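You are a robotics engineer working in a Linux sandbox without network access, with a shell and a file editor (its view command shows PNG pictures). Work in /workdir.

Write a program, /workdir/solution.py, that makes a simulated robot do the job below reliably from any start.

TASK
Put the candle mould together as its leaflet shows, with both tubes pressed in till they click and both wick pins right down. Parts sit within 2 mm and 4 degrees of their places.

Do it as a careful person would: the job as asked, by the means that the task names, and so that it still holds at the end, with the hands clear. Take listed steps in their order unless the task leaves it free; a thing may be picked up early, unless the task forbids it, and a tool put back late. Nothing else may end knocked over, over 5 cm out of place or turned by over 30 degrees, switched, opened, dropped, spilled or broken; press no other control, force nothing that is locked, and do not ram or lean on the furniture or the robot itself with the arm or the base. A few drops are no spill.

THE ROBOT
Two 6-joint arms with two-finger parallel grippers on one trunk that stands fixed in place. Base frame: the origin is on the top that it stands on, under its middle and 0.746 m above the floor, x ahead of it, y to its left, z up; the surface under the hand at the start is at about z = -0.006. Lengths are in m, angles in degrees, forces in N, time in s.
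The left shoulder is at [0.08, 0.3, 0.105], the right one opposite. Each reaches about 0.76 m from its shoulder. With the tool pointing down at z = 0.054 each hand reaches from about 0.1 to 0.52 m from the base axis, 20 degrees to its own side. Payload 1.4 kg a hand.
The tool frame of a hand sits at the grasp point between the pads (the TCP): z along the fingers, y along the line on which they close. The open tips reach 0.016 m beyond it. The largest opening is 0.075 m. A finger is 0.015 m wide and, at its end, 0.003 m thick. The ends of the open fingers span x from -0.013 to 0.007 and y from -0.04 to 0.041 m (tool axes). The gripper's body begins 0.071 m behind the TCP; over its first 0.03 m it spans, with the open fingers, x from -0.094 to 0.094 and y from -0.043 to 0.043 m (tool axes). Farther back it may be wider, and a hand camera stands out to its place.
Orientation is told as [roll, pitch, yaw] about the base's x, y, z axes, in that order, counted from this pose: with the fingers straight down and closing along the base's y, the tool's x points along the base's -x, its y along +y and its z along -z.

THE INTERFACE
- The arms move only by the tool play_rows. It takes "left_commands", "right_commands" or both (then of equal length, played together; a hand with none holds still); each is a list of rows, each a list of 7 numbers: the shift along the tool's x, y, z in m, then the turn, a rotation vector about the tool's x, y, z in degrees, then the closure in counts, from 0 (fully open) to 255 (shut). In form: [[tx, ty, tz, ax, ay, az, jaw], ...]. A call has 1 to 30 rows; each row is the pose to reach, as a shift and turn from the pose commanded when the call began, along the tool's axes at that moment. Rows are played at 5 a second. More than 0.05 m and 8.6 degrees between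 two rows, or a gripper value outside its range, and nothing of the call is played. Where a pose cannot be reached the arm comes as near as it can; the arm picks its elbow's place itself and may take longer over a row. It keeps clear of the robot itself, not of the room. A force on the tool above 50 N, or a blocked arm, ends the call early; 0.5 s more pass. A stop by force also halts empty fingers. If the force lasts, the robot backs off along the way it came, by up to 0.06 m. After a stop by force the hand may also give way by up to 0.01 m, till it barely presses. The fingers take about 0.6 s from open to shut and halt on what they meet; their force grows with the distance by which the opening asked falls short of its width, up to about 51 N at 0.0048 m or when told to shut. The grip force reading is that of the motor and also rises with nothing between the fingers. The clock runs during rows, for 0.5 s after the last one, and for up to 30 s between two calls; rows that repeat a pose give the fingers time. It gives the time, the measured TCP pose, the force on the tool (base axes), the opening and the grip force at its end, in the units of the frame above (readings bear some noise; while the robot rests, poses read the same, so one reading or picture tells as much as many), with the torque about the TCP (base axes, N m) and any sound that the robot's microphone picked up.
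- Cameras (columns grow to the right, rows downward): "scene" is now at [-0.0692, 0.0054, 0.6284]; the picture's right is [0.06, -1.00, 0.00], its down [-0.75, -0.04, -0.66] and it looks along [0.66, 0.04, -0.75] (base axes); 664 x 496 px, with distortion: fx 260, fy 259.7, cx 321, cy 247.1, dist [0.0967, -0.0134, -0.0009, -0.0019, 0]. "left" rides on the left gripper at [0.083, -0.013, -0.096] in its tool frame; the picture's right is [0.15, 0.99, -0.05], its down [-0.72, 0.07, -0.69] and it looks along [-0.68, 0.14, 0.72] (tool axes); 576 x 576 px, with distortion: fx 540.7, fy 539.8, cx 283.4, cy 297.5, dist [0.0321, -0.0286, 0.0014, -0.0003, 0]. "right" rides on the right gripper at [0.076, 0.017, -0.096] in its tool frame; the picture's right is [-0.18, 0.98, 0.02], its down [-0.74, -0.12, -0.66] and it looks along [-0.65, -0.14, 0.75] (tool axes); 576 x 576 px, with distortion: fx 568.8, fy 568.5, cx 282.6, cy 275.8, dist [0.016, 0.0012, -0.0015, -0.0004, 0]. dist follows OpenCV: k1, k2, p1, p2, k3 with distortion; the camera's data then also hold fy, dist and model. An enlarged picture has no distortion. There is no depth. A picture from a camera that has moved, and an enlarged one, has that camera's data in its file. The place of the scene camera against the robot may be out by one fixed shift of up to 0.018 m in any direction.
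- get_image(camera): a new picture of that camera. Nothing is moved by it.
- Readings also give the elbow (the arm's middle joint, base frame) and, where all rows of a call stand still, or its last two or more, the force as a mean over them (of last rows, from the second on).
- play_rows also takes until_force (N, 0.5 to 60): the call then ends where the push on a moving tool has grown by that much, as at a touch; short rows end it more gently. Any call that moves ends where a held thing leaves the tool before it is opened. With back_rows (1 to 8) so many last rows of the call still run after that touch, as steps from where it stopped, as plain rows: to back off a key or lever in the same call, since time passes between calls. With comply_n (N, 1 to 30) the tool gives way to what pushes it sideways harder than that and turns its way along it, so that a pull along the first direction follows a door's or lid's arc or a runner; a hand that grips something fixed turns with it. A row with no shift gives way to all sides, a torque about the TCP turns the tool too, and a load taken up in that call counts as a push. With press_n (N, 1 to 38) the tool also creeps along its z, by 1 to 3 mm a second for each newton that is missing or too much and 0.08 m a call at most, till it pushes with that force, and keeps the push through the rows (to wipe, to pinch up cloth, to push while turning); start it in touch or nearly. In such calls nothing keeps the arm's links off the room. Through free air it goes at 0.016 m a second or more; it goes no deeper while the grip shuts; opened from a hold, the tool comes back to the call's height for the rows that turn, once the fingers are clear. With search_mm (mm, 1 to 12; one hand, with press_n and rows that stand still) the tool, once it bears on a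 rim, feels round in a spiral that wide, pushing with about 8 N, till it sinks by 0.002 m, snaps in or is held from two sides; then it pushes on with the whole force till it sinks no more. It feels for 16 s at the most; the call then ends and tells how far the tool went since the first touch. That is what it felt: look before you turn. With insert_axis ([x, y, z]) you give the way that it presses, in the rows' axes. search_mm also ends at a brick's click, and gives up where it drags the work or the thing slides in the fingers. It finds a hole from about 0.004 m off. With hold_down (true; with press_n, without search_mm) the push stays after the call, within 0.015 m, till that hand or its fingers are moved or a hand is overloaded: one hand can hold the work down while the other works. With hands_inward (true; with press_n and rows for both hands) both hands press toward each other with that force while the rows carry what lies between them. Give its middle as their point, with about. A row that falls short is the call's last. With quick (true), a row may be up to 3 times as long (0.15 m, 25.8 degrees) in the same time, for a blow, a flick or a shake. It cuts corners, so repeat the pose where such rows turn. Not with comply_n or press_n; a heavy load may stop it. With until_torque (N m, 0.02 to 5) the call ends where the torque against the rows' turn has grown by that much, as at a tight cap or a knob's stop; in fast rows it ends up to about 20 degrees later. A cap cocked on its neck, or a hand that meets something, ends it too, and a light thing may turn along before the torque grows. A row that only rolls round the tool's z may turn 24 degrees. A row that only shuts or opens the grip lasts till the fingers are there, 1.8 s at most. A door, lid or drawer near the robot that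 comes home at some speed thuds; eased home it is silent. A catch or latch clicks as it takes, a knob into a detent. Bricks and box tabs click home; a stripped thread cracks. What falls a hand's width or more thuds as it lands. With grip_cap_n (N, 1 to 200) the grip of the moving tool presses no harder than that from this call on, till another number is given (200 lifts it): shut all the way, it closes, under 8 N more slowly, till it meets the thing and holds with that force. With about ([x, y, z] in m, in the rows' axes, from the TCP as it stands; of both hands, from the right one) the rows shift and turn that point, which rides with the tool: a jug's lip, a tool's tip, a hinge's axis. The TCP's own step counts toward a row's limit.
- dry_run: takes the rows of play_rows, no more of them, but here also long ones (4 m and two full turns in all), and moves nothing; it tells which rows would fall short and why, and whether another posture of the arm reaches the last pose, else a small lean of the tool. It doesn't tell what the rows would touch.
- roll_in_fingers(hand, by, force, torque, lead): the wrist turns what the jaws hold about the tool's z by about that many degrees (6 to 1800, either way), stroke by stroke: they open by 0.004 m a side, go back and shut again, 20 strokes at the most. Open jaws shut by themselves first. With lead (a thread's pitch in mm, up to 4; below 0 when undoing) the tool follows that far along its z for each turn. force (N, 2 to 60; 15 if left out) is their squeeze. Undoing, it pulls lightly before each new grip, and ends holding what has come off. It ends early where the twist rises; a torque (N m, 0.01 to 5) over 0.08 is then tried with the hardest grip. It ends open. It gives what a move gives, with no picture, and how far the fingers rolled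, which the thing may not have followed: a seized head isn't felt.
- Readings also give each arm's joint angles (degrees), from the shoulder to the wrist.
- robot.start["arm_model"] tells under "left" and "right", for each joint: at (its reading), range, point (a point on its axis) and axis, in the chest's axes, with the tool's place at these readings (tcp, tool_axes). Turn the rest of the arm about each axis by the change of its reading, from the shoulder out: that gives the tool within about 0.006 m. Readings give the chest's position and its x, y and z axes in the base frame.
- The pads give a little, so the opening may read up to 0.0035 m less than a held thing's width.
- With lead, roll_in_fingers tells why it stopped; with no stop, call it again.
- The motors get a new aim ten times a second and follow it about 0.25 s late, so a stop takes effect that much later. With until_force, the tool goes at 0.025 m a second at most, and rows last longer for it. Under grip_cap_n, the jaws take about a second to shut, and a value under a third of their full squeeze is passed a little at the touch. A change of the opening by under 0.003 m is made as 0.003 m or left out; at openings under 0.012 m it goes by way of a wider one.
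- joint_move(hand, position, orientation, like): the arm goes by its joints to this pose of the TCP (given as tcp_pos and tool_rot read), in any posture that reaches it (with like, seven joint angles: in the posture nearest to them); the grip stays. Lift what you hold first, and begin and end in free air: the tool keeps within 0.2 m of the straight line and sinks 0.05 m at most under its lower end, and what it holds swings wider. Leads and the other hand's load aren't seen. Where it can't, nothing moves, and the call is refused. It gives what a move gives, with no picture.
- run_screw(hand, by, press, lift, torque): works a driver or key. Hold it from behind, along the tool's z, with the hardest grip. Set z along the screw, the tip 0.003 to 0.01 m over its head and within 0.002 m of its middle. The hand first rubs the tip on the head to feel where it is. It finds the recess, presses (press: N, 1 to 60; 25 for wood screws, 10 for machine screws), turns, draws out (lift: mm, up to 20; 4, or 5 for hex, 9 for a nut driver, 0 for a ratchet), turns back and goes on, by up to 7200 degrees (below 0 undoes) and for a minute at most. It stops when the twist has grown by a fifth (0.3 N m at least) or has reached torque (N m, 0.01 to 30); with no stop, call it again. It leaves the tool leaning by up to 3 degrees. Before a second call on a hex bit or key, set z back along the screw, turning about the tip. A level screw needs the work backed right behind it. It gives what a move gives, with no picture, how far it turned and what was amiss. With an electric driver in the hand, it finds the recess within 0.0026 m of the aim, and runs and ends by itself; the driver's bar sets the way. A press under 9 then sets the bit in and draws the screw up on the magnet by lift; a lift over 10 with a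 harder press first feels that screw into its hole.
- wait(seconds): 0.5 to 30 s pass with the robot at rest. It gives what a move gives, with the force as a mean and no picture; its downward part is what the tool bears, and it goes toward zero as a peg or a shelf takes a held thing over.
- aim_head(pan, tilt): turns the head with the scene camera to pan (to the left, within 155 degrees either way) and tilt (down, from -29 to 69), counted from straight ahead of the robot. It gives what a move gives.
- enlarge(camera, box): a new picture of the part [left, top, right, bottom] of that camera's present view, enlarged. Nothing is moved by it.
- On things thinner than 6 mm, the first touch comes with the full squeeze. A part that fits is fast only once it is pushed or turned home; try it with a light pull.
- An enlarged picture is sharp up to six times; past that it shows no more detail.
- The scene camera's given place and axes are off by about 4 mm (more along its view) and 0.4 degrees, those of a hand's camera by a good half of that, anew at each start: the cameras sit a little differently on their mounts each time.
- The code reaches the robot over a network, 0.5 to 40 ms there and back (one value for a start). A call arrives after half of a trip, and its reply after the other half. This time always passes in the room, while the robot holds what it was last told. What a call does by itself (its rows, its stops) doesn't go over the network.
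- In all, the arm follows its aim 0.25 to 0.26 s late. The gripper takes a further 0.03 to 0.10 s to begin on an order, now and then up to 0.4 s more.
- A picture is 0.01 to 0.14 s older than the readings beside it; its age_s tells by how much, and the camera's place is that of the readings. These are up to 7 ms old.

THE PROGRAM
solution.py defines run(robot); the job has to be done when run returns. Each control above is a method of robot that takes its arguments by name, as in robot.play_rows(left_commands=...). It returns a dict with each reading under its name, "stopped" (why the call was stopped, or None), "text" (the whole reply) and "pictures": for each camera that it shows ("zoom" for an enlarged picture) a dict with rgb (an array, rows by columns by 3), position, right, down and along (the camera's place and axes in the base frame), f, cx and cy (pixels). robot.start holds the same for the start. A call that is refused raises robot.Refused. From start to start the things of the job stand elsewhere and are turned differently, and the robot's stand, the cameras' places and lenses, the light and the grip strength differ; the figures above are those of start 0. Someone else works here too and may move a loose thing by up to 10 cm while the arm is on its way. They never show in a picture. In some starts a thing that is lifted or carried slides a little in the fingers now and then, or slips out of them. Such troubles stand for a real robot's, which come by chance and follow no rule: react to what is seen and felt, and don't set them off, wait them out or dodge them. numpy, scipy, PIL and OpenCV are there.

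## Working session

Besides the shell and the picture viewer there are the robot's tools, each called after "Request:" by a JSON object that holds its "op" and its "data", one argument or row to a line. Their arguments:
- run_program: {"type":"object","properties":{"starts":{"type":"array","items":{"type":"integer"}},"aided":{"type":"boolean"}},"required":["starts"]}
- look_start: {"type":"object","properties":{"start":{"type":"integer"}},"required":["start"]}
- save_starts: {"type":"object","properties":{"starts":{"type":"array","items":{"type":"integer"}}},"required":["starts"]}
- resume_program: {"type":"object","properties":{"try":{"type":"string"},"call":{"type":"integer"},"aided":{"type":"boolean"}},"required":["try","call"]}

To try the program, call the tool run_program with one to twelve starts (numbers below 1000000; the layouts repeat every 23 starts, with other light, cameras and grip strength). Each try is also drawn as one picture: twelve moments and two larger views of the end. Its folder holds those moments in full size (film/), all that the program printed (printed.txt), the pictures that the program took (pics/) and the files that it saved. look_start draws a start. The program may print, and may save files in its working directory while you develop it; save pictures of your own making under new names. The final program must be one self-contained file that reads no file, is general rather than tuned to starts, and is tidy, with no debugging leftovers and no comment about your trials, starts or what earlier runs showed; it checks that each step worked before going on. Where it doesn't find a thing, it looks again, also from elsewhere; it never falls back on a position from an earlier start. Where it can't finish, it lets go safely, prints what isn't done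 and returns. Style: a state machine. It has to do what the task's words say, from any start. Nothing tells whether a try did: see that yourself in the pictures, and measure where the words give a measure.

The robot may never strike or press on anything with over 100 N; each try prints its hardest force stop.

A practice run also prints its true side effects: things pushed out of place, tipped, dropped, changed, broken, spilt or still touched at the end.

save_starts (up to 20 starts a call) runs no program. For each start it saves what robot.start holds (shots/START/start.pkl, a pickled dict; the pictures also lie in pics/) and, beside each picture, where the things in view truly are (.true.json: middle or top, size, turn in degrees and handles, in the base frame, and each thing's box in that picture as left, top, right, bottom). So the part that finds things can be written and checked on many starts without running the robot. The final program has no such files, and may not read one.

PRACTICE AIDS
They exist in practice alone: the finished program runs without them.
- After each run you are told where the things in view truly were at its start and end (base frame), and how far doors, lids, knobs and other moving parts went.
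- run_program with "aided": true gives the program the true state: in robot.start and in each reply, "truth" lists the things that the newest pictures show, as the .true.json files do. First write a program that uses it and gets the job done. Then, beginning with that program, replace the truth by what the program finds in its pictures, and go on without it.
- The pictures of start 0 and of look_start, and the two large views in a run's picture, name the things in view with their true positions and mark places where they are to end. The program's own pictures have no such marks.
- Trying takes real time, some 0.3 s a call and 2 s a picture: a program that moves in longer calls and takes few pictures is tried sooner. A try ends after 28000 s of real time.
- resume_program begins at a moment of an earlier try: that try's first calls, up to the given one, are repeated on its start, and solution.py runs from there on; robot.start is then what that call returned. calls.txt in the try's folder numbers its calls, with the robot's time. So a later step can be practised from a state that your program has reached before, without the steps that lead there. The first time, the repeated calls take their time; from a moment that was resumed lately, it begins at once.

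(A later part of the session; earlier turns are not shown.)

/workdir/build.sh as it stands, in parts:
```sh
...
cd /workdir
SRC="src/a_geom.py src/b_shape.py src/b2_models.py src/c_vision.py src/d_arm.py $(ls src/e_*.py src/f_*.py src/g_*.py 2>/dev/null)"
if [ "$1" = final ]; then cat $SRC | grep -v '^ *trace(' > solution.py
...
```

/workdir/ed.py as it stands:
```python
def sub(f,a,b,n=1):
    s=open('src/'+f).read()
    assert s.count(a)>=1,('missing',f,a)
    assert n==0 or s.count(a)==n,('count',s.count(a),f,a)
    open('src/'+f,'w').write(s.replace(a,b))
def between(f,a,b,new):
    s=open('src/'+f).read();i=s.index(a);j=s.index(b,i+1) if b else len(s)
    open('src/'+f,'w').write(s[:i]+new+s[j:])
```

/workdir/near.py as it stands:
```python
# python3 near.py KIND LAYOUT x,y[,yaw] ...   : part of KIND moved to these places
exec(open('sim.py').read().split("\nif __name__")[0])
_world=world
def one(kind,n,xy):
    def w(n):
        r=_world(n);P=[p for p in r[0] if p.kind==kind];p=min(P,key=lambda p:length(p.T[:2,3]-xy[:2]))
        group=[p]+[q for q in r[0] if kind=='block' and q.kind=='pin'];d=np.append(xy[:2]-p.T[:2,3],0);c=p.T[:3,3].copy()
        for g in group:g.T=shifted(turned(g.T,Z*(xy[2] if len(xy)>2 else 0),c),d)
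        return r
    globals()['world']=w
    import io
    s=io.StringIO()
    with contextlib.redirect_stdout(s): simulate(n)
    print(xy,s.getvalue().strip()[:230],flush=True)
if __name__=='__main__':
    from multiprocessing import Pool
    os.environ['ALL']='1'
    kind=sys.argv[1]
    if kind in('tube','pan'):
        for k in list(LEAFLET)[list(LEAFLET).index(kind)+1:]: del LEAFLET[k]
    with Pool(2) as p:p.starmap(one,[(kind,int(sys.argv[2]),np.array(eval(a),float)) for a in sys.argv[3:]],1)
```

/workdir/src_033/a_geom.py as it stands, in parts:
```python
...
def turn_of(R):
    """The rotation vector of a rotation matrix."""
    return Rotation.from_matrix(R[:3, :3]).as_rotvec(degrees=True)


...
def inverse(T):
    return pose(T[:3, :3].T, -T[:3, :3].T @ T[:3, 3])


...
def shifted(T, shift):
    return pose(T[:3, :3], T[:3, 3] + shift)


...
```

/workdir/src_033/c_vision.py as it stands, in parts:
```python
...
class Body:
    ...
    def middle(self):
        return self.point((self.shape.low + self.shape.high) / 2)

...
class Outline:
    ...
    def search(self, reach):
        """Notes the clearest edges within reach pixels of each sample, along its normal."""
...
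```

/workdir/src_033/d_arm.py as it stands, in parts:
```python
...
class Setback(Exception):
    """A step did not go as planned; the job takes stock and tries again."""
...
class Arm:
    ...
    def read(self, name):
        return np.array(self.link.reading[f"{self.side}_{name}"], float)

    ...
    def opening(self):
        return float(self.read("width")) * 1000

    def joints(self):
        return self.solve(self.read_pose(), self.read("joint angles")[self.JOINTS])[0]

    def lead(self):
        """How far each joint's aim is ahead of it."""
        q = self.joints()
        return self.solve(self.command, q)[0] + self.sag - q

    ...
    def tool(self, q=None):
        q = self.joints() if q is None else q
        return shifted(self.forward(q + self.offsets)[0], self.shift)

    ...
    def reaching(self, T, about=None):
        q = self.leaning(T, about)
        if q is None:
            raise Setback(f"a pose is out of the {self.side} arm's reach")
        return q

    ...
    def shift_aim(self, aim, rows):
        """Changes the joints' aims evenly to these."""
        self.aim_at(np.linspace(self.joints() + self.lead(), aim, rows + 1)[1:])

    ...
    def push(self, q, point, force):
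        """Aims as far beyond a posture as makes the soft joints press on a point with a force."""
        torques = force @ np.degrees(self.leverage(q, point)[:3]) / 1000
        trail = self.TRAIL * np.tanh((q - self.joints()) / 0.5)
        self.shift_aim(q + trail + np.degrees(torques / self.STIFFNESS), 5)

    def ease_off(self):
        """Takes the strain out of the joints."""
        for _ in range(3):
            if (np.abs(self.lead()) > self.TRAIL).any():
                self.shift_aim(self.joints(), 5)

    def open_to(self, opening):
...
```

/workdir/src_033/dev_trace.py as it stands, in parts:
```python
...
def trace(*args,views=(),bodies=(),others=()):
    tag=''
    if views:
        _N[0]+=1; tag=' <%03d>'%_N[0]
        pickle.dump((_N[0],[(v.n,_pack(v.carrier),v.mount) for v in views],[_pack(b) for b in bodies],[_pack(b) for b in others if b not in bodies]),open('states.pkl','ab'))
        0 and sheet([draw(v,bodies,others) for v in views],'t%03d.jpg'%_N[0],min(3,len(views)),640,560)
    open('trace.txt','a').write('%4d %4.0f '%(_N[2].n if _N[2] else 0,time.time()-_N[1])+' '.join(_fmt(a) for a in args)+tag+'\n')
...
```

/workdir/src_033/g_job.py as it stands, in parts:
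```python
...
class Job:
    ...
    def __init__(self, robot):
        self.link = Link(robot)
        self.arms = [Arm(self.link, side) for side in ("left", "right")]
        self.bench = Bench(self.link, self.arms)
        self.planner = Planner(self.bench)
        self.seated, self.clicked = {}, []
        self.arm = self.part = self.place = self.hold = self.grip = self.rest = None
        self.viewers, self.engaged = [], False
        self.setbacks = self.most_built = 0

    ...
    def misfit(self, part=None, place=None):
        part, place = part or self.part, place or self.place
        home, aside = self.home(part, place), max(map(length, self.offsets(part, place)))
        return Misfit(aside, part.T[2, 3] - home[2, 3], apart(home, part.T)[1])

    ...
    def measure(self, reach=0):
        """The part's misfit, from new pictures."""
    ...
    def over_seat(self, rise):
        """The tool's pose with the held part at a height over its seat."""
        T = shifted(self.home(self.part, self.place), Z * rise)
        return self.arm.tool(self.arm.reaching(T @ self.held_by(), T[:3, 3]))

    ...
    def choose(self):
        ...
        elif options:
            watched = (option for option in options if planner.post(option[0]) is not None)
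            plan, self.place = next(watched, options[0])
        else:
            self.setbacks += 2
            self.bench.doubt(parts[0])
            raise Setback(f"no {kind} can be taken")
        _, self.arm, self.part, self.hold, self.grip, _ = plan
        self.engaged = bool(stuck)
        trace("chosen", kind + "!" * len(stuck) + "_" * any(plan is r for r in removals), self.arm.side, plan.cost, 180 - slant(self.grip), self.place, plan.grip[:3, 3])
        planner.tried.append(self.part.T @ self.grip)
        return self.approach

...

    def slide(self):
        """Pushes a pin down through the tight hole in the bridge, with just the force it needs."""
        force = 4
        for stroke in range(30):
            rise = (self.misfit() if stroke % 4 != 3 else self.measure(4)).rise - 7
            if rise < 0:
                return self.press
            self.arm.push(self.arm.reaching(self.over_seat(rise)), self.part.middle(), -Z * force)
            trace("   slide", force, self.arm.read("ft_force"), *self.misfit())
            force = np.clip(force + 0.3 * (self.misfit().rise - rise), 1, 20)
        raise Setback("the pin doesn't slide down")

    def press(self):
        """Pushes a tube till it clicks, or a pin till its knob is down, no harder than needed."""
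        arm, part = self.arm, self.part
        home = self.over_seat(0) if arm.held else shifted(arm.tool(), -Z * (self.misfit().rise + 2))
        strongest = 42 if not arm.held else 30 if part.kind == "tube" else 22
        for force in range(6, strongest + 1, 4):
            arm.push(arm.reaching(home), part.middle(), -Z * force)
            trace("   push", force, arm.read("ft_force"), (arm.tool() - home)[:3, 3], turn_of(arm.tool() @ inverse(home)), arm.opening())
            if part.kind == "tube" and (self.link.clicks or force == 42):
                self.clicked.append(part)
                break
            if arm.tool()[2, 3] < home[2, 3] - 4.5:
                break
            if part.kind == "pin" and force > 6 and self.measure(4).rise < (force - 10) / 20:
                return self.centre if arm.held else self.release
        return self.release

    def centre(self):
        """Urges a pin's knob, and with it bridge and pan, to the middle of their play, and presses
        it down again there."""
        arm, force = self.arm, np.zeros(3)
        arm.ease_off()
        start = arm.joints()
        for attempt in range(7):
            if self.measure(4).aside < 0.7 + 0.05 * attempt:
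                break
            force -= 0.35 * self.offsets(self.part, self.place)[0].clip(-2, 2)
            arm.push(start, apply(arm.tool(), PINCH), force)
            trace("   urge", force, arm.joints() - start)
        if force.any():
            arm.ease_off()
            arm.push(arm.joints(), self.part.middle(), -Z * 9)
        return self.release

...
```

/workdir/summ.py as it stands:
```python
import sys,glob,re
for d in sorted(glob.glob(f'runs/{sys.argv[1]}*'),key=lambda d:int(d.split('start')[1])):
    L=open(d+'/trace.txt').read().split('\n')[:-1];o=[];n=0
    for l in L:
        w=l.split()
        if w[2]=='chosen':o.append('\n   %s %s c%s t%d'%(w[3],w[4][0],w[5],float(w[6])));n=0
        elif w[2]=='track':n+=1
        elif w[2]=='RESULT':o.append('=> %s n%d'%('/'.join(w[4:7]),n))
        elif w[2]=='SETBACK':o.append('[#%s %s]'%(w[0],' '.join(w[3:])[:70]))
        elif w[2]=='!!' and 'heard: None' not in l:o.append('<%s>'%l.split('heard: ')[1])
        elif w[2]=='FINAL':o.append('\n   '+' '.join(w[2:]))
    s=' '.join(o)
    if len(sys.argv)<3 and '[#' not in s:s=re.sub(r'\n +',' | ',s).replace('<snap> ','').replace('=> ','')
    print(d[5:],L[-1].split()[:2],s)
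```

```bash
cd /workdir && cat > t_centre.py <<'EOF'
import glob,re,sys,numpy as np
for d in sorted(sum([glob.glob(f'runs/{r}*') for r in sys.argv[1:]],[])):
    st='';F=[];out=[];cur=None;fin=''
    for l in open(d+'/trace.txt'):
        w=l.split()
        if w[2]=='==':
            st=w[3]
            if st=='centre':cur=[];out.append(cur)
            if st=='slide':F.append([])
        if w[2]=='slide':F[-1].append(float(w[3]))
        if w[2]=='misfit' and w[3]=='pin' and st in('centre','inspect') and cur is not None:
            v=[float(x) for x in re.search(r'\[(.*?)\]',l).group(1).split()];cur.append(('=' if st=='inspect' else '')+'%.1f'%np.hypot(*v))
        if w[2]=='FINAL':fin=' '.join(re.findall(r'(?:pan|bridge) [\d.]+',l))
    print(d[5:],[(round(np.median(f[-5:])),len(f)) for f in F if f],[' '.join(c) for c in out if len(c)>2],fin)
EOF
python3 t_centre.py 019 023 029 030 033 034
```

```text
019_start100 [(4, 14), (5, 15)] ['1.6 1.5 1.5 1.3 1.2 1.2 1.1 =0.5'] pan 1.09 bridge 0.60
019_start101 [(11, 17), (10, 16)] [] pan 0.57 bridge 0.40
019_start102 [(4, 14), (5, 14)] [] pan 0.15 bridge 0.15
019_start103 [(6, 15), (5, 15)] [] pan 1.28 bridge 1.34
019_start104 [(10, 16), (6, 14)] ['0.8 0.8 0.7 =1.1'] pan 0.61 bridge 0.88
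019_start105 [(6, 14), (7, 15)] [] pan 0.60 bridge 0.21
019_start106 [(10, 15), (8, 14)] ['0.7 0.7 =0.7'] pan 0.56 bridge 1.09
019_start107 [(3, 12), (4, 12)] [] pan 0.25 bridge 0.29
019_start109 [(4, 12), (3, 12)] [] pan 0.87 bridge 1.09
019_start110 [(4, 13), (4, 12)] [] pan 0.25 bridge 0.64
019_start112 [(5, 13), (3, 12)] [] pan 0.28 bridge 0.23
019_start97 [(7, 15), (9, 15)] [] pan 0.52 bridge 0.32
023_start207 [(17, 19), (11, 16)] [] pan 0.42 bridge 0.48
023_start208 [(8, 16), (7, 15)] [] pan 0.16 bridge 0.73
023_start209 [(3, 13), (4, 14)] [] pan 0.25 bridge 0.47
023_start210 [(4, 13), (10, 16)] ['0.8 0.8 0.8 =0.9'] pan 1.09 bridge 1.56
023_start211 [(4, 14), (5, 14)] [] pan 0.48 bridge 0.39
023_start212 [(3, 12), (3, 12)] [] pan 0.30 bridge 0.51
023_start213 [(6, 14), (5, 13)] [] pan 0.45 bridge 0.11
023_start214 [] [] 
023_start223 [(2, 12), (1, 12)] ['0.8 0.8 1.0 1.0 1.0 0.9 =1.0'] pan 0.30 bridge 0.76
023_start226 [] [] pan 0.60
023_start228 [(10, 16), (9, 16)] [] pan 0.63 bridge 0.55
023_start229 [(4, 13), (3, 13)] [] pan 0.45 bridge 0.50
029_start300 [(4, 14), (2, 13)] [] pan 0.40 bridge 0.62
029_start301 [(19, 21), (19, 21)] ['6.6 1.0 1.0 0.9 0.9 0.9 =0.6'] pan 0.14 bridge 0.78
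029_start302 [(5, 13), (4, 12)] [] pan 1.15 bridge 1.07
029_start303 [] [] 
029_start304 [(6, 14), (5, 14)] [] pan 0.14 bridge 0.82
029_start305 [(2, 12), (4, 13)] [] pan 0.60 bridge 0.33
029_start306 [(3, 12), (4, 13)] [] pan 0.39 bridge 0.72
029_start307 [(4, 14), (4, 14)] ['0.9 0.9 0.8 0.8 =1.3'] pan 1.10 bridge 1.58
029_start308 [(9, 16), (9, 16)] ['1.1 1.1 1.1 1.1 1.0 1.0 1.0 =0.9'] pan 0.47 bridge 0.87
029_start309 [(3, 13), (4, 14)] [] pan 0.33 bridge 0.35
029_start310 [(2, 13), (5, 15)] ['0.9 0.9 0.9 0.9 0.9 =1.0', '1.4 1.4 1.3 1.3 1.2 1.2 1.1 =1.8', '1.3 1.2 1.4 1.4 1.2 1.3 0.9 =1.1'] pan 0.85 bridge 1.52
029_start311 [(4, 13), (2, 12)] ['2.0 1.7 1.0 1.0 0.7 =0.1'] pan 1.14 bridge 1.23
030_start312 [(9, 16), (8, 16)] [] pan 0.22 bridge 0.66
030_start313 [] [] 
030_start314 [(7, 14), (9, 15)] ['1.1 1.5 1.0 1.0 1.0 1.0 0.8 =0.3'] pan 0.79 bridge 0.60
030_start315 [(9, 16), (10, 16)] [] pan 0.74 bridge 0.58
030_start316 [(13, 17), (11, 16)] ['1.7 0.8 =1.0'] pan 0.64 bridge 0.99
030_start317 [(15, 18), (13, 17)] [] pan 0.41 bridge 0.47
030_start318 [(2, 13), (1, 12)] [] pan 0.19 bridge 0.60
030_start319 [(3, 12), (1, 9)] [] pan 1.10 bridge 0.83
030_start320 [] [] 
030_start321 [(2, 13), (4, 13)] [] pan 0.32 bridge 0.35
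030_start322 [(9, 15), (11, 16)] [] pan 0.79 bridge 0.75
030_start323 [(1, 13), (3, 14)] [] pan 0.44 bridge 0.89
033_start207 [(17, 19), (12, 16)] [] pan 0.87 bridge 1.08
033_start303 [(2, 13), (3, 14)] [] pan 1.05 bridge 0.53
033_start307 [(3, 14), (3, 13)] ['0.9 0.9 1.0 0.8 =0.4'] pan 0.89 bridge 1.08
033_start313 [(2, 11), (2, 11)] [] pan 0.59 bridge 0.63
033_start320 [(7, 15), (7, 15)] [] pan 0.34 bridge 0.55
033_start323 [(2, 13), (3, 14)] ['0.8 0.8 0.8 0.8 =0.7'] pan 1.13 bridge 1.34
034_start324 [(2, 13), (4, 14)] [] pan 0.71 bridge 0.84
034_start325 [(10, 16), (8, 15)] [] pan 1.06 bridge 0.97
034_start326 [(4, 14), (3, 13)] [] pan 0.95 bridge 0.92
034_start327 [(6, 14), (9, 16)] [] pan 0.12 bridge 0.59
034_start328 [(9, 14), (10, 15)] ['1.0 1.1 1.0 1.1 1.0 1.0 1.0 =0.7'] pan 0.40 bridge 0.60
034_start329 [(6, 14), (4, 13)] [] pan 0.30 bridge 0.54
034_start330 [(5, 14), (4, 14)] [] pan 0.40 bridge 0.37
034_start331 [(20, 23), (19, 21)] ['2.8 0.2 =0.5', '1.3 1.3 1.3 1.2 1.2 1.2 1.2 =1.4'] pan 1.19 bridge 1.86
034_start332 [(7, 15), (10, 17)] [] pan 0.94 bridge 0.62
034_start333 [(6, 15), (7, 16)] ['0.8 0.8 0.8 0.8 =1.2'] pan 1.01 bridge 1.01
034_start334 [(11, 16), (17, 19)] [] pan 1.05 bridge 1.26
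034_start335 [(6, 15), (5, 14)] [] pan 0.38 bridge 0.18
```

```bash
cd /workdir && python3 - <<'EOF'
from ed import *
sub('d_arm.py','''        """Takes the strain out of the joints."""
        for _ in range(3):
            if (np.abs(self.lead()) > self.TRAIL).any():
                self.shift_aim(self.joints(), 5)
''','''        """Takes the strain out of the joints, which leaves a held part where it is."""
        place = self.held and self.held.T
        for _ in range(3):
            if (np.abs(self.lead()) > self.TRAIL).any():
                self.shift_aim(self.joints(), 5)
        if self.held:
            self.held.T = place
''')
sub('g_job.py','''        self.viewers, self.engaged = [], False
''','''        self.viewers, self.engaged, self.force = [], False, 0.0
''')
sub('g_job.py','''        self.engaged = bool(stuck)
''','''        self.engaged, self.force = bool(stuck), 4.0
''')
between('g_job.py','    def slide(self):','    def centre(self):','''    def slide(self):
        """Pushes a pin down through the tight hole in the bridge, with just the force it needs."""
        arm = self.arm
        for stroke in range(36):
            rise = (self.misfit() if stroke % 4 != 3 else self.measure(4)).rise - 7
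            if rise < 0:
                return self.press
            arm.push(arm.reaching(self.over_seat(rise)), self.part.middle(), -Z * self.force)
            trace("   slide", self.force, self.arm.read("ft_force"), *self.misfit())
            self.force = np.clip(self.force + 0.3 * (self.misfit().rise - rise), 1, 28)
        raise Setback("the pin doesn't slide down")

    def press(self):
        """Pushes a tube till it clicks, or a pin till its knob is down, no harder than needed."""
        arm, part = self.arm, self.part
        home = self.over_seat(0) if arm.held else shifted(arm.tool(), -Z * (self.misfit().rise + 2))
        for step, force in enumerate(np.arange(max(self.force + 2, 6), 35 if arm.held else 43, 4)):
            arm.push(arm.reaching(home), part.middle(), -Z * force)
            trace("   push", force, arm.read("ft_force"), (arm.tool() - home)[:3, 3], turn_of(arm.tool() @ inverse(home)), arm.opening())
            if part.kind == "tube" and (self.link.clicks or force > 40):
                self.clicked.append(part)
                break
            if arm.tool()[2, 3] < home[2, 3] - 3 - force / 7:
                break
            if part.kind == "pin" and step and self.measure(4).rise < (step - 1) / 5:
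                return self.centre if arm.held else self.release
        return self.release

''')
sub('g_job.py','force -= 0.35 *','force -= 0.6 *')
EOF
grep -h "   push" runs/03[34]*/trace.txt | awk '$4>=22' | cut -c1-120 | sort -k4,4n | awk '{print}' | tail -40
```

```text
  85  182    push 22 [-0.1  0.1 22.3] [-0.25  0.85 -0.89] [0.18 0.05 0.02] 39.30
  87  183    push 22 [ 0.7  0.1 21.7] [-0.23  1.18 -0.8 ] [ 0.19 -0.1  -0.19] 36.10
  87  254    push 22 [ 0.3 -0.6 20.1] [-1.57  0.25 -1.45] [ 0.03  0.46 -0.1 ] 39.70
  87  258    push 22 [-0.1 -0.5 20. ] [-1.35  0.65 -2.79] [ 0.26  0.18 -0.1 ] 36.00
  88  257    push 22 [-1.3 -0.8 21.6] [-0.57  0.79 -1.33] [ 0.3   0.13 -0.08] 38.60
  89  241    push 22 [-0.2  2.1 21.4] [-0.12  1.   -0.79] [0.43 0.22 0.02] 37.70
  90  237    push 22 [ 0.9 -0.2 20.7] [-1.58  0.72 -1.22] [ 0.07  0.49 -0.1 ] 35.00
  91  239    push 22 [ 0.3 -0.3 17. ] [-1.25  0.98 -4.12] [ 0.21  0.4  -0.11] 38.90
  92  248    push 22 [ 0.1 -1.1 21.7] [-0.23  1.1  -0.93] [0.25 0.25 0.03] 34.70
  93  264    push 22 [-0.6  0.2 23.9] [-0.57  1.07 -0.86] [ 0.47  0.02 -0.04] 38.40
  98  201    push 22 [ 0.8  0.  21.4] [-0.51  0.65 -0.82] [ 0.41  0.09 -0.05] 34.40
  99  269    push 22 [-2.3  1.1 20.5] [ 0.2   1.38 -0.24] [0.33 0.17 0.15] 36.20
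 118  294    push 22 [ 0.2  0.2 22.7] [-1.36  0.76 -0.93] [0.14 0.25 0.  ] 35.30
 141  269    push 22 [-0.7  1.1 21. ] [-0.85  0.88 -0.96] [0.41 0.07 0.04] 36.70
 141  338    push 22 [ 1.   0.2 21.3] [-0.57  0.71 -1.2 ] [ 0.11  0.24 -0.  ] 37.70
 142  337    push 22 [ 1.  -2.3 22.2] [-1.36  0.06 -1.3 ] [ 0.19  0.16 -0.26] 34.60
 142  358    push 22 [-0.3  0.7 20. ] [-0.87 -0.31 -2.44] [-0.18  0.23  0.07] 35.40
 144  328    push 22 [-0.1  0.8 20.4] [-2.1  -0.23 -1.27] [ 0.12  0.37 -0.18] 35.80
 144  330    push 22 [ 0.7  1.3 22.1] [-0.43  1.03 -0.81] [ 0.15  0.08 -0.  ] 38.00
 144  348    push 22 [ 0.4  0.3 22.2] [-0.92 -0.32 -2.26] [ 0.19  0.2  -0.1 ] 39.30
 145  355    push 22 [ 0.  -0.6 20.2] [-1.5   0.86 -1.22] [ 0.07  0.4  -0.1 ] 39.00
 147  344    push 22 [ 0.3  0.2 21.1] [-0.99  0.76 -1.13] [0.17 0.18 0.  ] 38.20
 155  288    push 22 [ 0.  -0.4 22.3] [-0.28  0.79 -0.37] [0.3  0.1  0.06] 34.40
 156  365    push 22 [-0.1 -3.1 20.9] [-0.55  0.91 -1.54] [ 0.22  0.06 -0.15] 38.90
 159  372    push 22 [-0.8 -1.8 20.6] [-0.44  0.59 -0.94] [ 0.1   0.04 -0.08] 35.50
 170  378    push 22 [-0.4 -0.7 21.8] [-0.99  0.54 -1.33] [0.14 0.25 0.  ] 35.30
  85  242    push 26 [-0.7 -0.3 23.9] [-0.8   1.42 -2.83] [0.66 0.3  0.03] 37.90
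  88  185    push 26 [ 0.1  0.8 23.2] [-0.71  1.67 -2.64] [ 0.48  0.12 -0.07] 36.10
  88  260    push 26 [-0.2 -0.1 22.9] [-2.33  0.65 -3.49] [ 0.52  0.48 -0.19] 36.00
  91  239    push 26 [-1.3 -0.9 22.6] [-2.57  0.33 -2.67] [ 0.13  0.68 -0.19] 35.00
  99  203    push 26 [-0.6 -2.  23.9] [-1.4   2.06 -3.06] [ 0.6   0.32 -0.05] 34.40
 119  295    push 26 [-0.5 -0.6 23.7] [-1.86  1.65 -2.82] [0.28 0.52 0.1 ] 35.30
 142  271    push 26 [-0.9 -1.  22.5] [-0.33  1.49 -3.59] [0.53 0.23 0.07] 36.70
 143  360    push 26 [ 0.   0.8 23.1] [-1.57 -0.61 -4.43] [-0.51  0.36  0.03] 35.40
 145  330    push 26 [-0.3  0.2 23.5] [-2.43  1.22 -3.41] [ 0.34  0.65 -0.03] 35.80
 146  357    push 26 [-0.6  0.6 22.6] [-1.8   0.19 -2.59] [ 0.23  0.52 -0.2 ] 39.00
 148  346    push 26 [ 0.4  1.4 22.4] [-0.99  0.96 -2.21] [0.3  0.33 0.  ] 38.20
 156  290    push 26 [ 2.2  1.4 24.7] [-1.78  2.09 -2.8 ] [0.56 0.27 0.01] 34.40
 171  380    push 26 [ 0.3  0.2 23.3] [-1.    2.03 -3.11] [0.41 0.54 0.1 ] 35.30
  89  262    push 30 [ 1.5  0.1 25.8] [-2.28  2.24 -6.01] [ 0.79  0.64 -0.07] 35.70
```

```bash
cd /workdir && python3 summ.py 022 | cut -c1-200 | grep -v "^   .*=> [^[]*$" | head -60; cat fall.py | head -50
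```

```text
022_start0 ['347', '667'] 
   tube l c2.08 t8 [#57 the left hand doesn't see the tube] 
   tube l c2.09 t8 [#84 DROP tube [343.51 226.02 81.82]] <thud> [#85 the held thing left the tool] 
   tube l c2.15 t0 <snap> => 0.19/0.00/0.13 n5 [#211 no tube is in sight] [#266 no tube is in sight] [#320 no tube is in sight] [#343 no tube can be taken] 
   FINAL [tube 0.19 0.00 0.12]
022_start3 ['594', '1058'] 
   bridge l c5.53 t8 [#205 DROP bridge [267.55 -53.57 123.89]] <thud> [#206 the held thing left the tool] 
   pin l c4.46 t26 [#290 DROP pin [445.99 -3.64 79.06]] [#291 the held thing left the tool] 
   pin l c6.09 t56 [#432 the left arm was stopped: out of reach] 
   pin r c4.74 t38 [#494 the right hand doesn't see the pin] [#522 no pin can be taken] [#545 no pin can be taken] [#568 no pin can be taken] [#589 no pin can be taken] 
   FINAL [tube 0.15 0.39 0.11] [tube 0.02 0.16 0.11] [pan 0.41 0.33 0.24] [bridge 0.93 0.73 0.69] [pin 0.28 0.37 0.41]
022_start6 ['576', '1156'] 
   tube l c2.54 t0 [#107 the left hand doesn't see the tube] 
   pan l c3.88 t0 [#190 the left arm was stopped: stopped in row 6 (left hand): the held thing] 
   pin l c4.57 t26 [#319 DROP pin [399.71 1.05 127.01]] <thud, thud> [#320 the held thing left the tool] 
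   FINAL [tube 0.32 -0.03 0.12] [tube 0.27 0.15 0.08] [pan 0.20 0.13 0.18] [bridge 0.93 0.62 0.14] [pin 0.39 -0.56 0.60] [pin 1.37 -0.37 0.76]
022_start11 ['425', '818'] 
   tube l c1.73 t0 [#67 DROP tube [340.54 206.45 116.11]] <thud> [#68 the held thing left the tool] 
   tube l c1.73 t0 <snap> => 0.30/0.14/0.08 n6 [#216 no tube is in sight] [#283 no tube is in sight] [#353 no tube is in sight] [#419 no tube is in sight] 
   FINAL [tube 0.31 0.14 0.09]
022_start14 ['578', '1127'] 
   bridge l c6.03 t8 [#236 DROP bridge [ 165.14 -127.56 143.28]] <thud> [#237 the held thing left the tool] 
   pin r c4.01 t26 [#332 DROP pin [422.75 -7.94 107.38]] [#333 the held thing left the tool] 
   pin l c4.18 t26 [#471 the pin doesn't enter its seat] [#485 the mould isn't in sight] [#492 the mould isn't in sight] [#499 the mould isn't in sight] [#506 the mould isn't in sight] [#513 the mould
   FINAL [tube 0.27 0.74 0.26] [tube 0.17 0.44 0.25] [pan 0.43 0.36 0.31] [bridge 0.82 1.03 0.44] [pin 0.24 -0.48 0.09]
# python3 fall.py KIND FIRST LAST [seed0 seed1]: one fallen part, the rest before it is built
import sys
ARGS=sys.argv[1:]
src=open('sim.py').read().split("if __name__=='__main__':\n    from multi")[0]
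src=src.replace("    if seed:\n","    if 0:\n").replace("    def sight(part","""    fl=first_look
    def first_look2():
        nonlocal note
        fl();order=[(k,p) for k,ps in LEAFLET.items() for p in ps];i=[k for k,p in order].index(KIND)+(KIND in ROUND)
        if KIND in ROUND and rng.random()<.5:order[i-1],order[i]=order[i],order[i-1]
        for k,pl in order[:i]:
            p=[p for p in b.loose() if p.kind==k][0];p.T=job.seat(pl);job.seated[pl]=p;b.foot.riders.append(p)
        p=[p for p in b.loose() if p.kind==KIND][0];c=flat(p.middle())
        while 1:
            T=rests(KIND,p.size,True)[rng.integers(len(rests(KIND,p.size,True)))].T
            p.T=shifted(T,c+flat(rng.normal(size=3))*SPREAD+(flat(b.foot.middle())-c)*rng.uniform(0,.5))
            if p.middle()[0]>110 and length(flat(p.middle())-(80,300,0))>90 and all(p.gap(o)>0 and length(p.middle()-o.middle())>30 for o in parts+leaf+clutter if o is not p):break
        note='(%d,%d) %d'%(*p.middle()[:2],bearing(p.T[:3,2]))
        und=job.undone;job.undone=lambda:[u for u in und() if u[0]==KIND]
    b.first_look=first_look2;b.doubt=lambda p:None
    def sight(part""")
KIND=ARGS[0];SPREAD=55
exec(src)
if __name__=='__main__':
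    from multiprocessing import Pool
    a=[int(x) for x in ARGS[1:]];seeds=range(a[2],a[-1]+1) if len(a)>2 else [0]
    jobs=[(n,s) for s in seeds for n in range(a[0],a[1]+1)]
    if len(jobs)==1:simulate(*jobs[0])
    else:
        with Pool(2) as p:p.starmap(simulate,jobs,1)
```

```bash
cd /workdir && cat src/a_geom.py src/b_shape.py; sed -n 165,200p runs/030_start313/calls.txt | cut -c1-100; grep -n "" runs/030_start313/trace.txt | sed -n 255,290p | cut -c1-150
```

```text
"""Puts the candle mould together: two tubes, the pan, the bridge and two wick pins.

The parts are found by fitting models of their edges to the cameras' pictures. The arms are
calibrated against those parts, and each part is steered into its seat by sight: the head, the
working hand and the free hand all watch it. The state machine is the class Job, at the end.
"""

import collections
import contextlib
import copy
import functools
import itertools

import cv2
import numpy as np
from scipy.spatial import ConvexHull
from scipy.spatial.transform import Rotation

X, Y, Z = np.eye(3)
FINGERS_DOWN = np.diag([-1.0, 1.0, -1.0])
LOOKING_AHEAD = np.column_stack([Y, Z, X])      # of a hand's camera, which hangs upside down


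# --------------------------------------------------------------------------
# Poses: 4 x 4 matrices, in millimetres; angles in degrees
# --------------------------------------------------------------------------

def unit(v):
    v = np.asarray(v, float)
    return v / (np.linalg.norm(v, axis=-1, keepdims=True) + 1e-12)


def length(v):
    return float(np.linalg.norm(v))


def turn(vector):
    """The rotation matrix of a rotation vector."""
    return cv2.Rodrigues(np.radians(np.asarray(vector, float)))[0]


def turn_of(R):
    """The rotation vector of a rotation matrix."""
    return Rotation.from_matrix(R[:3, :3]).as_rotvec(degrees=True)


def pose(R=np.eye(3), p=(0, 0, 0)):
    T = np.eye(4)
    T[:3, :3], T[:3, 3] = R, p
    return T


def inverse(T):
    return pose(T[:3, :3].T, -T[:3, :3].T @ T[:3, 3])


def apply(T, points):
    return np.asarray(points, float) @ T[:3, :3].T + T[:3, 3]


def shifted(T, shift):
    return pose(T[:3, :3], T[:3, 3] + shift)


def scaled(T, size):
    return pose(T[:3, :3], T[:3, 3] * size)


def turned(T, vector, about=None):
    """T turned by a rotation vector about a point (its own origin if none is given)."""
    about = T[:3, 3] if about is None else about
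    R = turn(vector)
    return pose(R, about - R @ about) @ T


def blend(A, B, share):
    """The pose that lies this share of the way from A to B."""
    return shifted(turned(A, share * turn_of(B @ inverse(A))), share * (B[:3, 3] - A[:3, 3]))


def apart(A, B):
    """The distance and the angle between two poses."""
    return length(A[:3, 3] - B[:3, 3]), length(turn_of(A @ inverse(B)))


def swing(a, b):
    """The least rotation vector that takes direction a to direction b."""
    axis = np.cross(a, b)
    return unit(axis) * np.degrees(np.arctan2(length(axis), np.dot(a, b)))


def bearing(v):
    return float(np.degrees(np.arctan2(v[1], v[0])))


def heading(angle):
    return turn(Z * angle)[:, 0]


def flat(v):
    return np.asarray(v, float) * (1, 1, 0)


def slant(T):
    """How far a pose's z axis is from upright."""
    return length(swing(T[:3, 2], Z)) if T[2, 2] > -0.9999 else 180.0


# --------------------------------------------------------------------------
# Models of the parts: edges to look for, solids that hide and obstruct
# --------------------------------------------------------------------------

def box_solid(low, high, rounding=0.0):
    middle = (np.array(low) + high) / 2
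    half = (np.array(high) - low) / 2 - rounding

    def distance(p):
        d = np.abs(p - middle) - half
        return np.linalg.norm(np.maximum(d, 0), axis=-1) + np.minimum(d.max(-1), 0) - rounding
    return distance


def rod_solid(x, radius, z0, z1, rounding=0.0):
    def distance(p):
        a = np.hypot(p[..., 0] - x, p[..., 1]) - radius + rounding
        b = np.abs(p[..., 2] - (z0 + z1) / 2) - (z1 - z0) / 2 + rounding
        outside = np.hypot(np.maximum(a, 0), np.maximum(b, 0))
        return outside + np.minimum(np.maximum(a, b), 0) - rounding
    return distance


def hull_solid(corners):
    faces = np.unique(ConvexHull(np.reshape(corners, (-1, 3))).equations.round(6), axis=0)
    return lambda p: (p @ faces[:, :3].T + faces[:, 3]).max(-1)


class Shape:
    """Each edge sample is a row: point, tangent, and the signed radius of a rounded edge,
    whose outline lies that far from the point, square to the line of sight.
    The spot is a point that shows the part's colour: ranges of hue, saturation and value."""

    SPACING = 3.0

    def __init__(self, low, high, spot=None, colour=None):
        self.low, self.high = np.array(low, float), np.array(high, float)
        self.spot, self.colour = spot, colour
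        self.edges = np.zeros((0, 7))
        self.solids, self.hollows = [], []

    def add(self, points, tangents, rounding):
        for radius in {rounding, -rounding}:
            rows = np.column_stack([points, tangents, np.full(len(points), radius)])
            self.edges = np.vstack([self.edges, rows])

    def line(self, a, b, rounding=0.0, spacing=SPACING):
        a, b = np.array(a, float), np.array(b, float)
        n = max(1, round(length(b - a) / spacing))
        shares = (np.arange(n)[:, None] + 0.5) / n
        self.add(a + shares * (b - a), np.tile(unit(b - a), (n, 1)), rounding)

    def path(self, *corners):
        for a, b in zip(corners, corners[1:]):
            self.line(a, b, spacing=2.0)

    def circle(self, x, z, radius, rounding=0.0, n=36):
        out = np.array([heading(a) for a in np.arange(n) * 360 / n])
        self.add(out * radius + (x, 0, z), np.cross(Z, out), rounding)

    def box(self, low, high, rounding=0.0):
        self.solids.append(box_solid(low, high, rounding))
        corners = itertools.product(*zip(np.add(low, rounding), np.subtract(high, rounding)))
        for a, b in itertools.combinations(corners, 2):
            if np.count_nonzero(np.subtract(a, b)) == 1:
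                self.line(a, b, rounding)

    def rod(self, x, radius, z0, z1, rounding=0.0, spacing=SPACING):
        self.solids.append(rod_solid(x, radius, z0, z1, rounding))
        self.line((x, 0, z0 + rounding), (x, 0, z1 - rounding), radius, spacing)

    def balls(self):
        """Centres and radii of balls that fill out its edges."""
        centres, radii = self.edges[::3, :3], np.abs(self.edges[::3, 6])
        return centres, np.clip(-self.distance(centres), 0, radii)

    def distance(self, p):
        d = np.min([solid(p) for solid in self.solids], axis=0)
        for hollow in self.hollows:
            d = np.maximum(d, -hollow(p))
        return d
165 290.2 s get_image
166 292.8 s play_rows
167 292.8 s get_image
168 294.6 s play_rows
169 296.5 s play_rows
170 296.5 s get_image
171 296.9 s enlarge
172 301.9 s play_rows
173 303.4 s play_rows
174 305.3 s play_rows
175 306.4 s play_rows
176 310.4 s play_rows
177 311.7 s play_rows
178 311.7 s enlarge
179 312.0 s enlarge
180 312.1 s enlarge
181 312.3 s enlarge
182 312.4 s enlarge
183 312.4 s enlarge
184 313.4 s enlarge
185 313.6 s enlarge
186 313.8 s enlarge
187 314.0 s enlarge
188 314.2 s enlarge
189 314.4 s enlarge
190 314.6 s enlarge
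191 314.8 s enlarge
192 315.0 s enlarge
193 315.2 s enlarge
194 322.5 s play_rows
195 325.8 s play_rows
196 325.8 s get_image
197 333.0 s play_rows
198 333.0 s get_image
199 340.1 s play_rows
200 340.1 s get_image
255: 175  480 travel left 1 -0.05 [43.72 97.59] [-39.3  -15.4   84.98  79.08  89.59  -0.17]
256: 176  482       arrived [ 0.41 -0.03 -0.46  0.52  0.21  0.18] [-0.3  -0.47  0.56 -0.44 -0.22 -0.48] [ 0.26  0.   -0.16  0.3   0.    0.  ]
257: 178  484 confirm foot 0.85 [258.58  38.83   0.05] 0.11 [0.85] [0.81 0.88 0.87] [265 200 198] <067>
258: 179  485 confirm block 0.88 [409.56 -24.6   -0.05] 0.01 [0.88 0.88] [0.88] [240] <068>
259: 180  486 confirm bridge 0.87 [ 161.77 -115.9     0.01] 0.01 [0.87 0.87] [0.87] [340] <069>
260: 181  487 confirm pin 0.80 [414.5   -2.27   6.23] 1.99 [0.8 0.8] [0.8] [156] <070>
261: 182  487 confirm pin 0.78 [396.51 -45.36   5.87] 1.76 [0.78 0.79] [0.78] [156] <071>
262: 184  490 confirm pan 0.23 [ 194.21 -210.63   -0.  ] 0.00 [0.23 0.23] [0.23] [571] <072>
263: 185  492 confirm pan 0.19 [277.11 146.17  -0.  ] 0.00 [0.19 0.19] [0.19] [571] <073>
264: 186  493 confirm pan 0.18 [ 273.31 -228.17    0.  ] 0.00 [0.18 0.18] [0.18] [570] <074>
265: 187  494 confirm pan 0.16 [258.22 143.62  -0.  ] 0.00 [0.16 0.16] [0.16] [571] <075>
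266: 188  495 confirm pan 0.22 [218.35 350.92   0.  ] 0.00 [0.22 0.22] [0.22] [532] <076>
267: 189  496 confirm pan 0.16 [241.49 162.74  -0.  ] 0.00 [0.16 0.16] [0.16] [553] <077>
268: 190  497 confirm pan 0.18 [ 218.05 -215.21    0.  ] 0.00 [0.18 0.19] [0.18] [571] <078>
269: 191  499 confirm pan 0.19 [ 231.52 -217.91   -0.  ] 0.00 [0.19 0.19] [0.19] [571] <079>
270: 192  500 confirm pan 0.20 [197.57 391.62   0.  ] 0.00 [0.2 0.2] [0.2] [569] <080>
271: 193  502 confirm pan 0.24 [ 540.55 -193.96   -0.  ] 0.00 [0.24 0.24] [0.24] [568] <081>
272: 193  502 == seek
273: 193  503 travel right 3 -0.05 [119.09 33.05] [ 49.93  -1.66 105.13  52.09  92.07 -76.45]
274: 195  508       arrived [ 0.73 -0.23  0.08  0.27 -0.26  0.18] [-0.3  -0.27  0.2  -0.44  0.26 -0.18] [0.43 0.   0.   0.05 0.   0.  ]
275: 196  510 confirm pan 0.15 [325.23  64.48  -0.  ] 0.00 [0.15 0.15] [0.15] [567] <082>
276: 196  511 confirm pan 0.16 [326.31  89.81  -0.  ] 0.00 [0.16 0.16] [0.16] [562] <083>
277: 196  511 confirm pan 0.15 [324.69  51.84  -0.  ] 0.00 [0.15 0.15] [0.15] [572] <084>
278: 196  512 confirm pan 0.14 [329.8   81.23  -0.  ] 0.00 [0.14 0.14] [0.14] [615] <085>
279: 196  513 confirm pan 0.13 [366.85  85.84  -0.  ] 0.00 [0.13 0.13] [0.13] [532] <086>
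280: 196  514 confirm pan 0.13 [361.75  80.29   0.  ] 0.00 [0.14 0.13] [0.14] [537] <087>
281: 196  514 confirm pan 0.13 [363.68 107.25   0.  ] 0.00 [0.13 0.13] [0.13] [519] <088>
282: 196  515 confirm pan 0.16 [322.85  31.81  -0.  ] 0.00 [0.16 0.16] [0.16] [573] <089>
283: 196  516 confirm pan 0.12 [390.34 105.88  -0.  ] 0.00 [0.12 0.12] [0.12] [516] <090>
284: 196  517 confirm pan 0.12 [385.39  91.25   0.  ] 0.00 [0.13 0.12] [0.13] [512] <091>
285: 196  518 travel right 3 -0.05 [33.73 40.02] [ 64.55 -24.18 124.7   53.27  83.83 -38.61]
286: 197  521       arrived [ 0.97 -0.68  0.19  0.33  0.17  0.27] [-0.3   0.18  0.09 -0.44 -0.17 -0.27] [0.67 0.   0.   0.11 0.   0.  ]
287: 198  524 confirm pan 0.06 [61.98 82.58  0.  ] 0.00 [0.11 0.06] [0.11] [317] <092>
288: 198  525 confirm pan 0.07 [107.43 103.8    0.  ] 0.00 [0.12 0.07] [0.12] [435] <093>
289: 198  525 confirm pan 0.20 [63.15 49.74  0.  ] 0.00 [0.2 0.2] [0.2] [454] <094>
290: 198  526 confirm pan 0.10 [151.88  74.33   0.  ] 0.00 [0.13 0.1 ] [0.13] [444] <095>
```

```bash
cd /workdir && grep -n "rests(\|lies(\|ROUND =\|STANDING_PIN\|FALLEN" src/[a-g]*.py sim.py fall.py near.py | grep -v "^src/dev" | cut -c1-170
```

```text
src/e_bench.py:13:STANDING_PIN = ((5, 5, 1), (3, 3, 0.02))
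src/e_bench.py:14:FALLEN = ((5, 5, 2), (2, 2, 4))
src/e_bench.py:22:def rests(kind, size, fallen=False):
src/e_bench.py:34:def lies(part):
src/e_bench.py:149:        feet = [foot for size in (0.92, 0.96, 1.0, 1.04, 1.08) for foot in rests("foot", size)]
src/e_bench.py:168:        leeway = FALLEN if lies(part) else STANDING_PIN if part.kind == "pin" else ON_TABLE
src/e_bench.py:175:            supports += [outline.support()] + [1.3 * outline.least_support()] * lies(part)
src/e_bench.py:191:                   and part.gap(other) > (-6 if lies(part) or other in self.leaflets else -1)
src/e_bench.py:192:                   for other in self.parts + self.leaflets + self.boards * lies(part)
src/e_bench.py:193:                   if {part.kind, other.kind} != {"pin", "block"} or lies(part))
src/e_bench.py:208:            likely = filter(credible, search.best(rests(kind, self.foot.size, fallen)))
src/e_bench.py:231:            turns = [foot.at(rest.T) for rest in rests("foot", foot.size)]
src/e_bench.py:274:        leeways = {part: STANDING_PIN if part.kind == "pin" else ON_TABLE for part in self.parts}
src/f_plan.py:30:ROUND = ("tube", "pin")
src/f_plan.py:269:                if part.kind in ROUND and lies(part.at(T)):
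src/f_plan.py:296:        for holds in (RAISING, SHIFTING) if lies(part) else (TAKING, PLUCKING):
src/g_job.py:283:        parts = [part for part in parts if not lies(part)] or parts
src/g_job.py:286:        hold = (RAISING if lies(parts[0]) else TAKING)[kind]
src/g_job.py:325:        leeway = (4, 3 if lies(seen) else 1 if seen.kind == "pin" else (0.5, 0.5, 3))
src/g_job.py:360:        in_block = part.kind == "pin" and not lies(part)
sim.py:72:            m=flat(p.middle());o=[r.T for f in (0,1)[p.kind=='pin':1+(p.kind in LYING)] for r in rests(p.kind,p.size,f)]
fall.py:14:            T=rests(KIND,p.size,True)[rng.integers(len(rests(KIND,p.size,True)))].T
```

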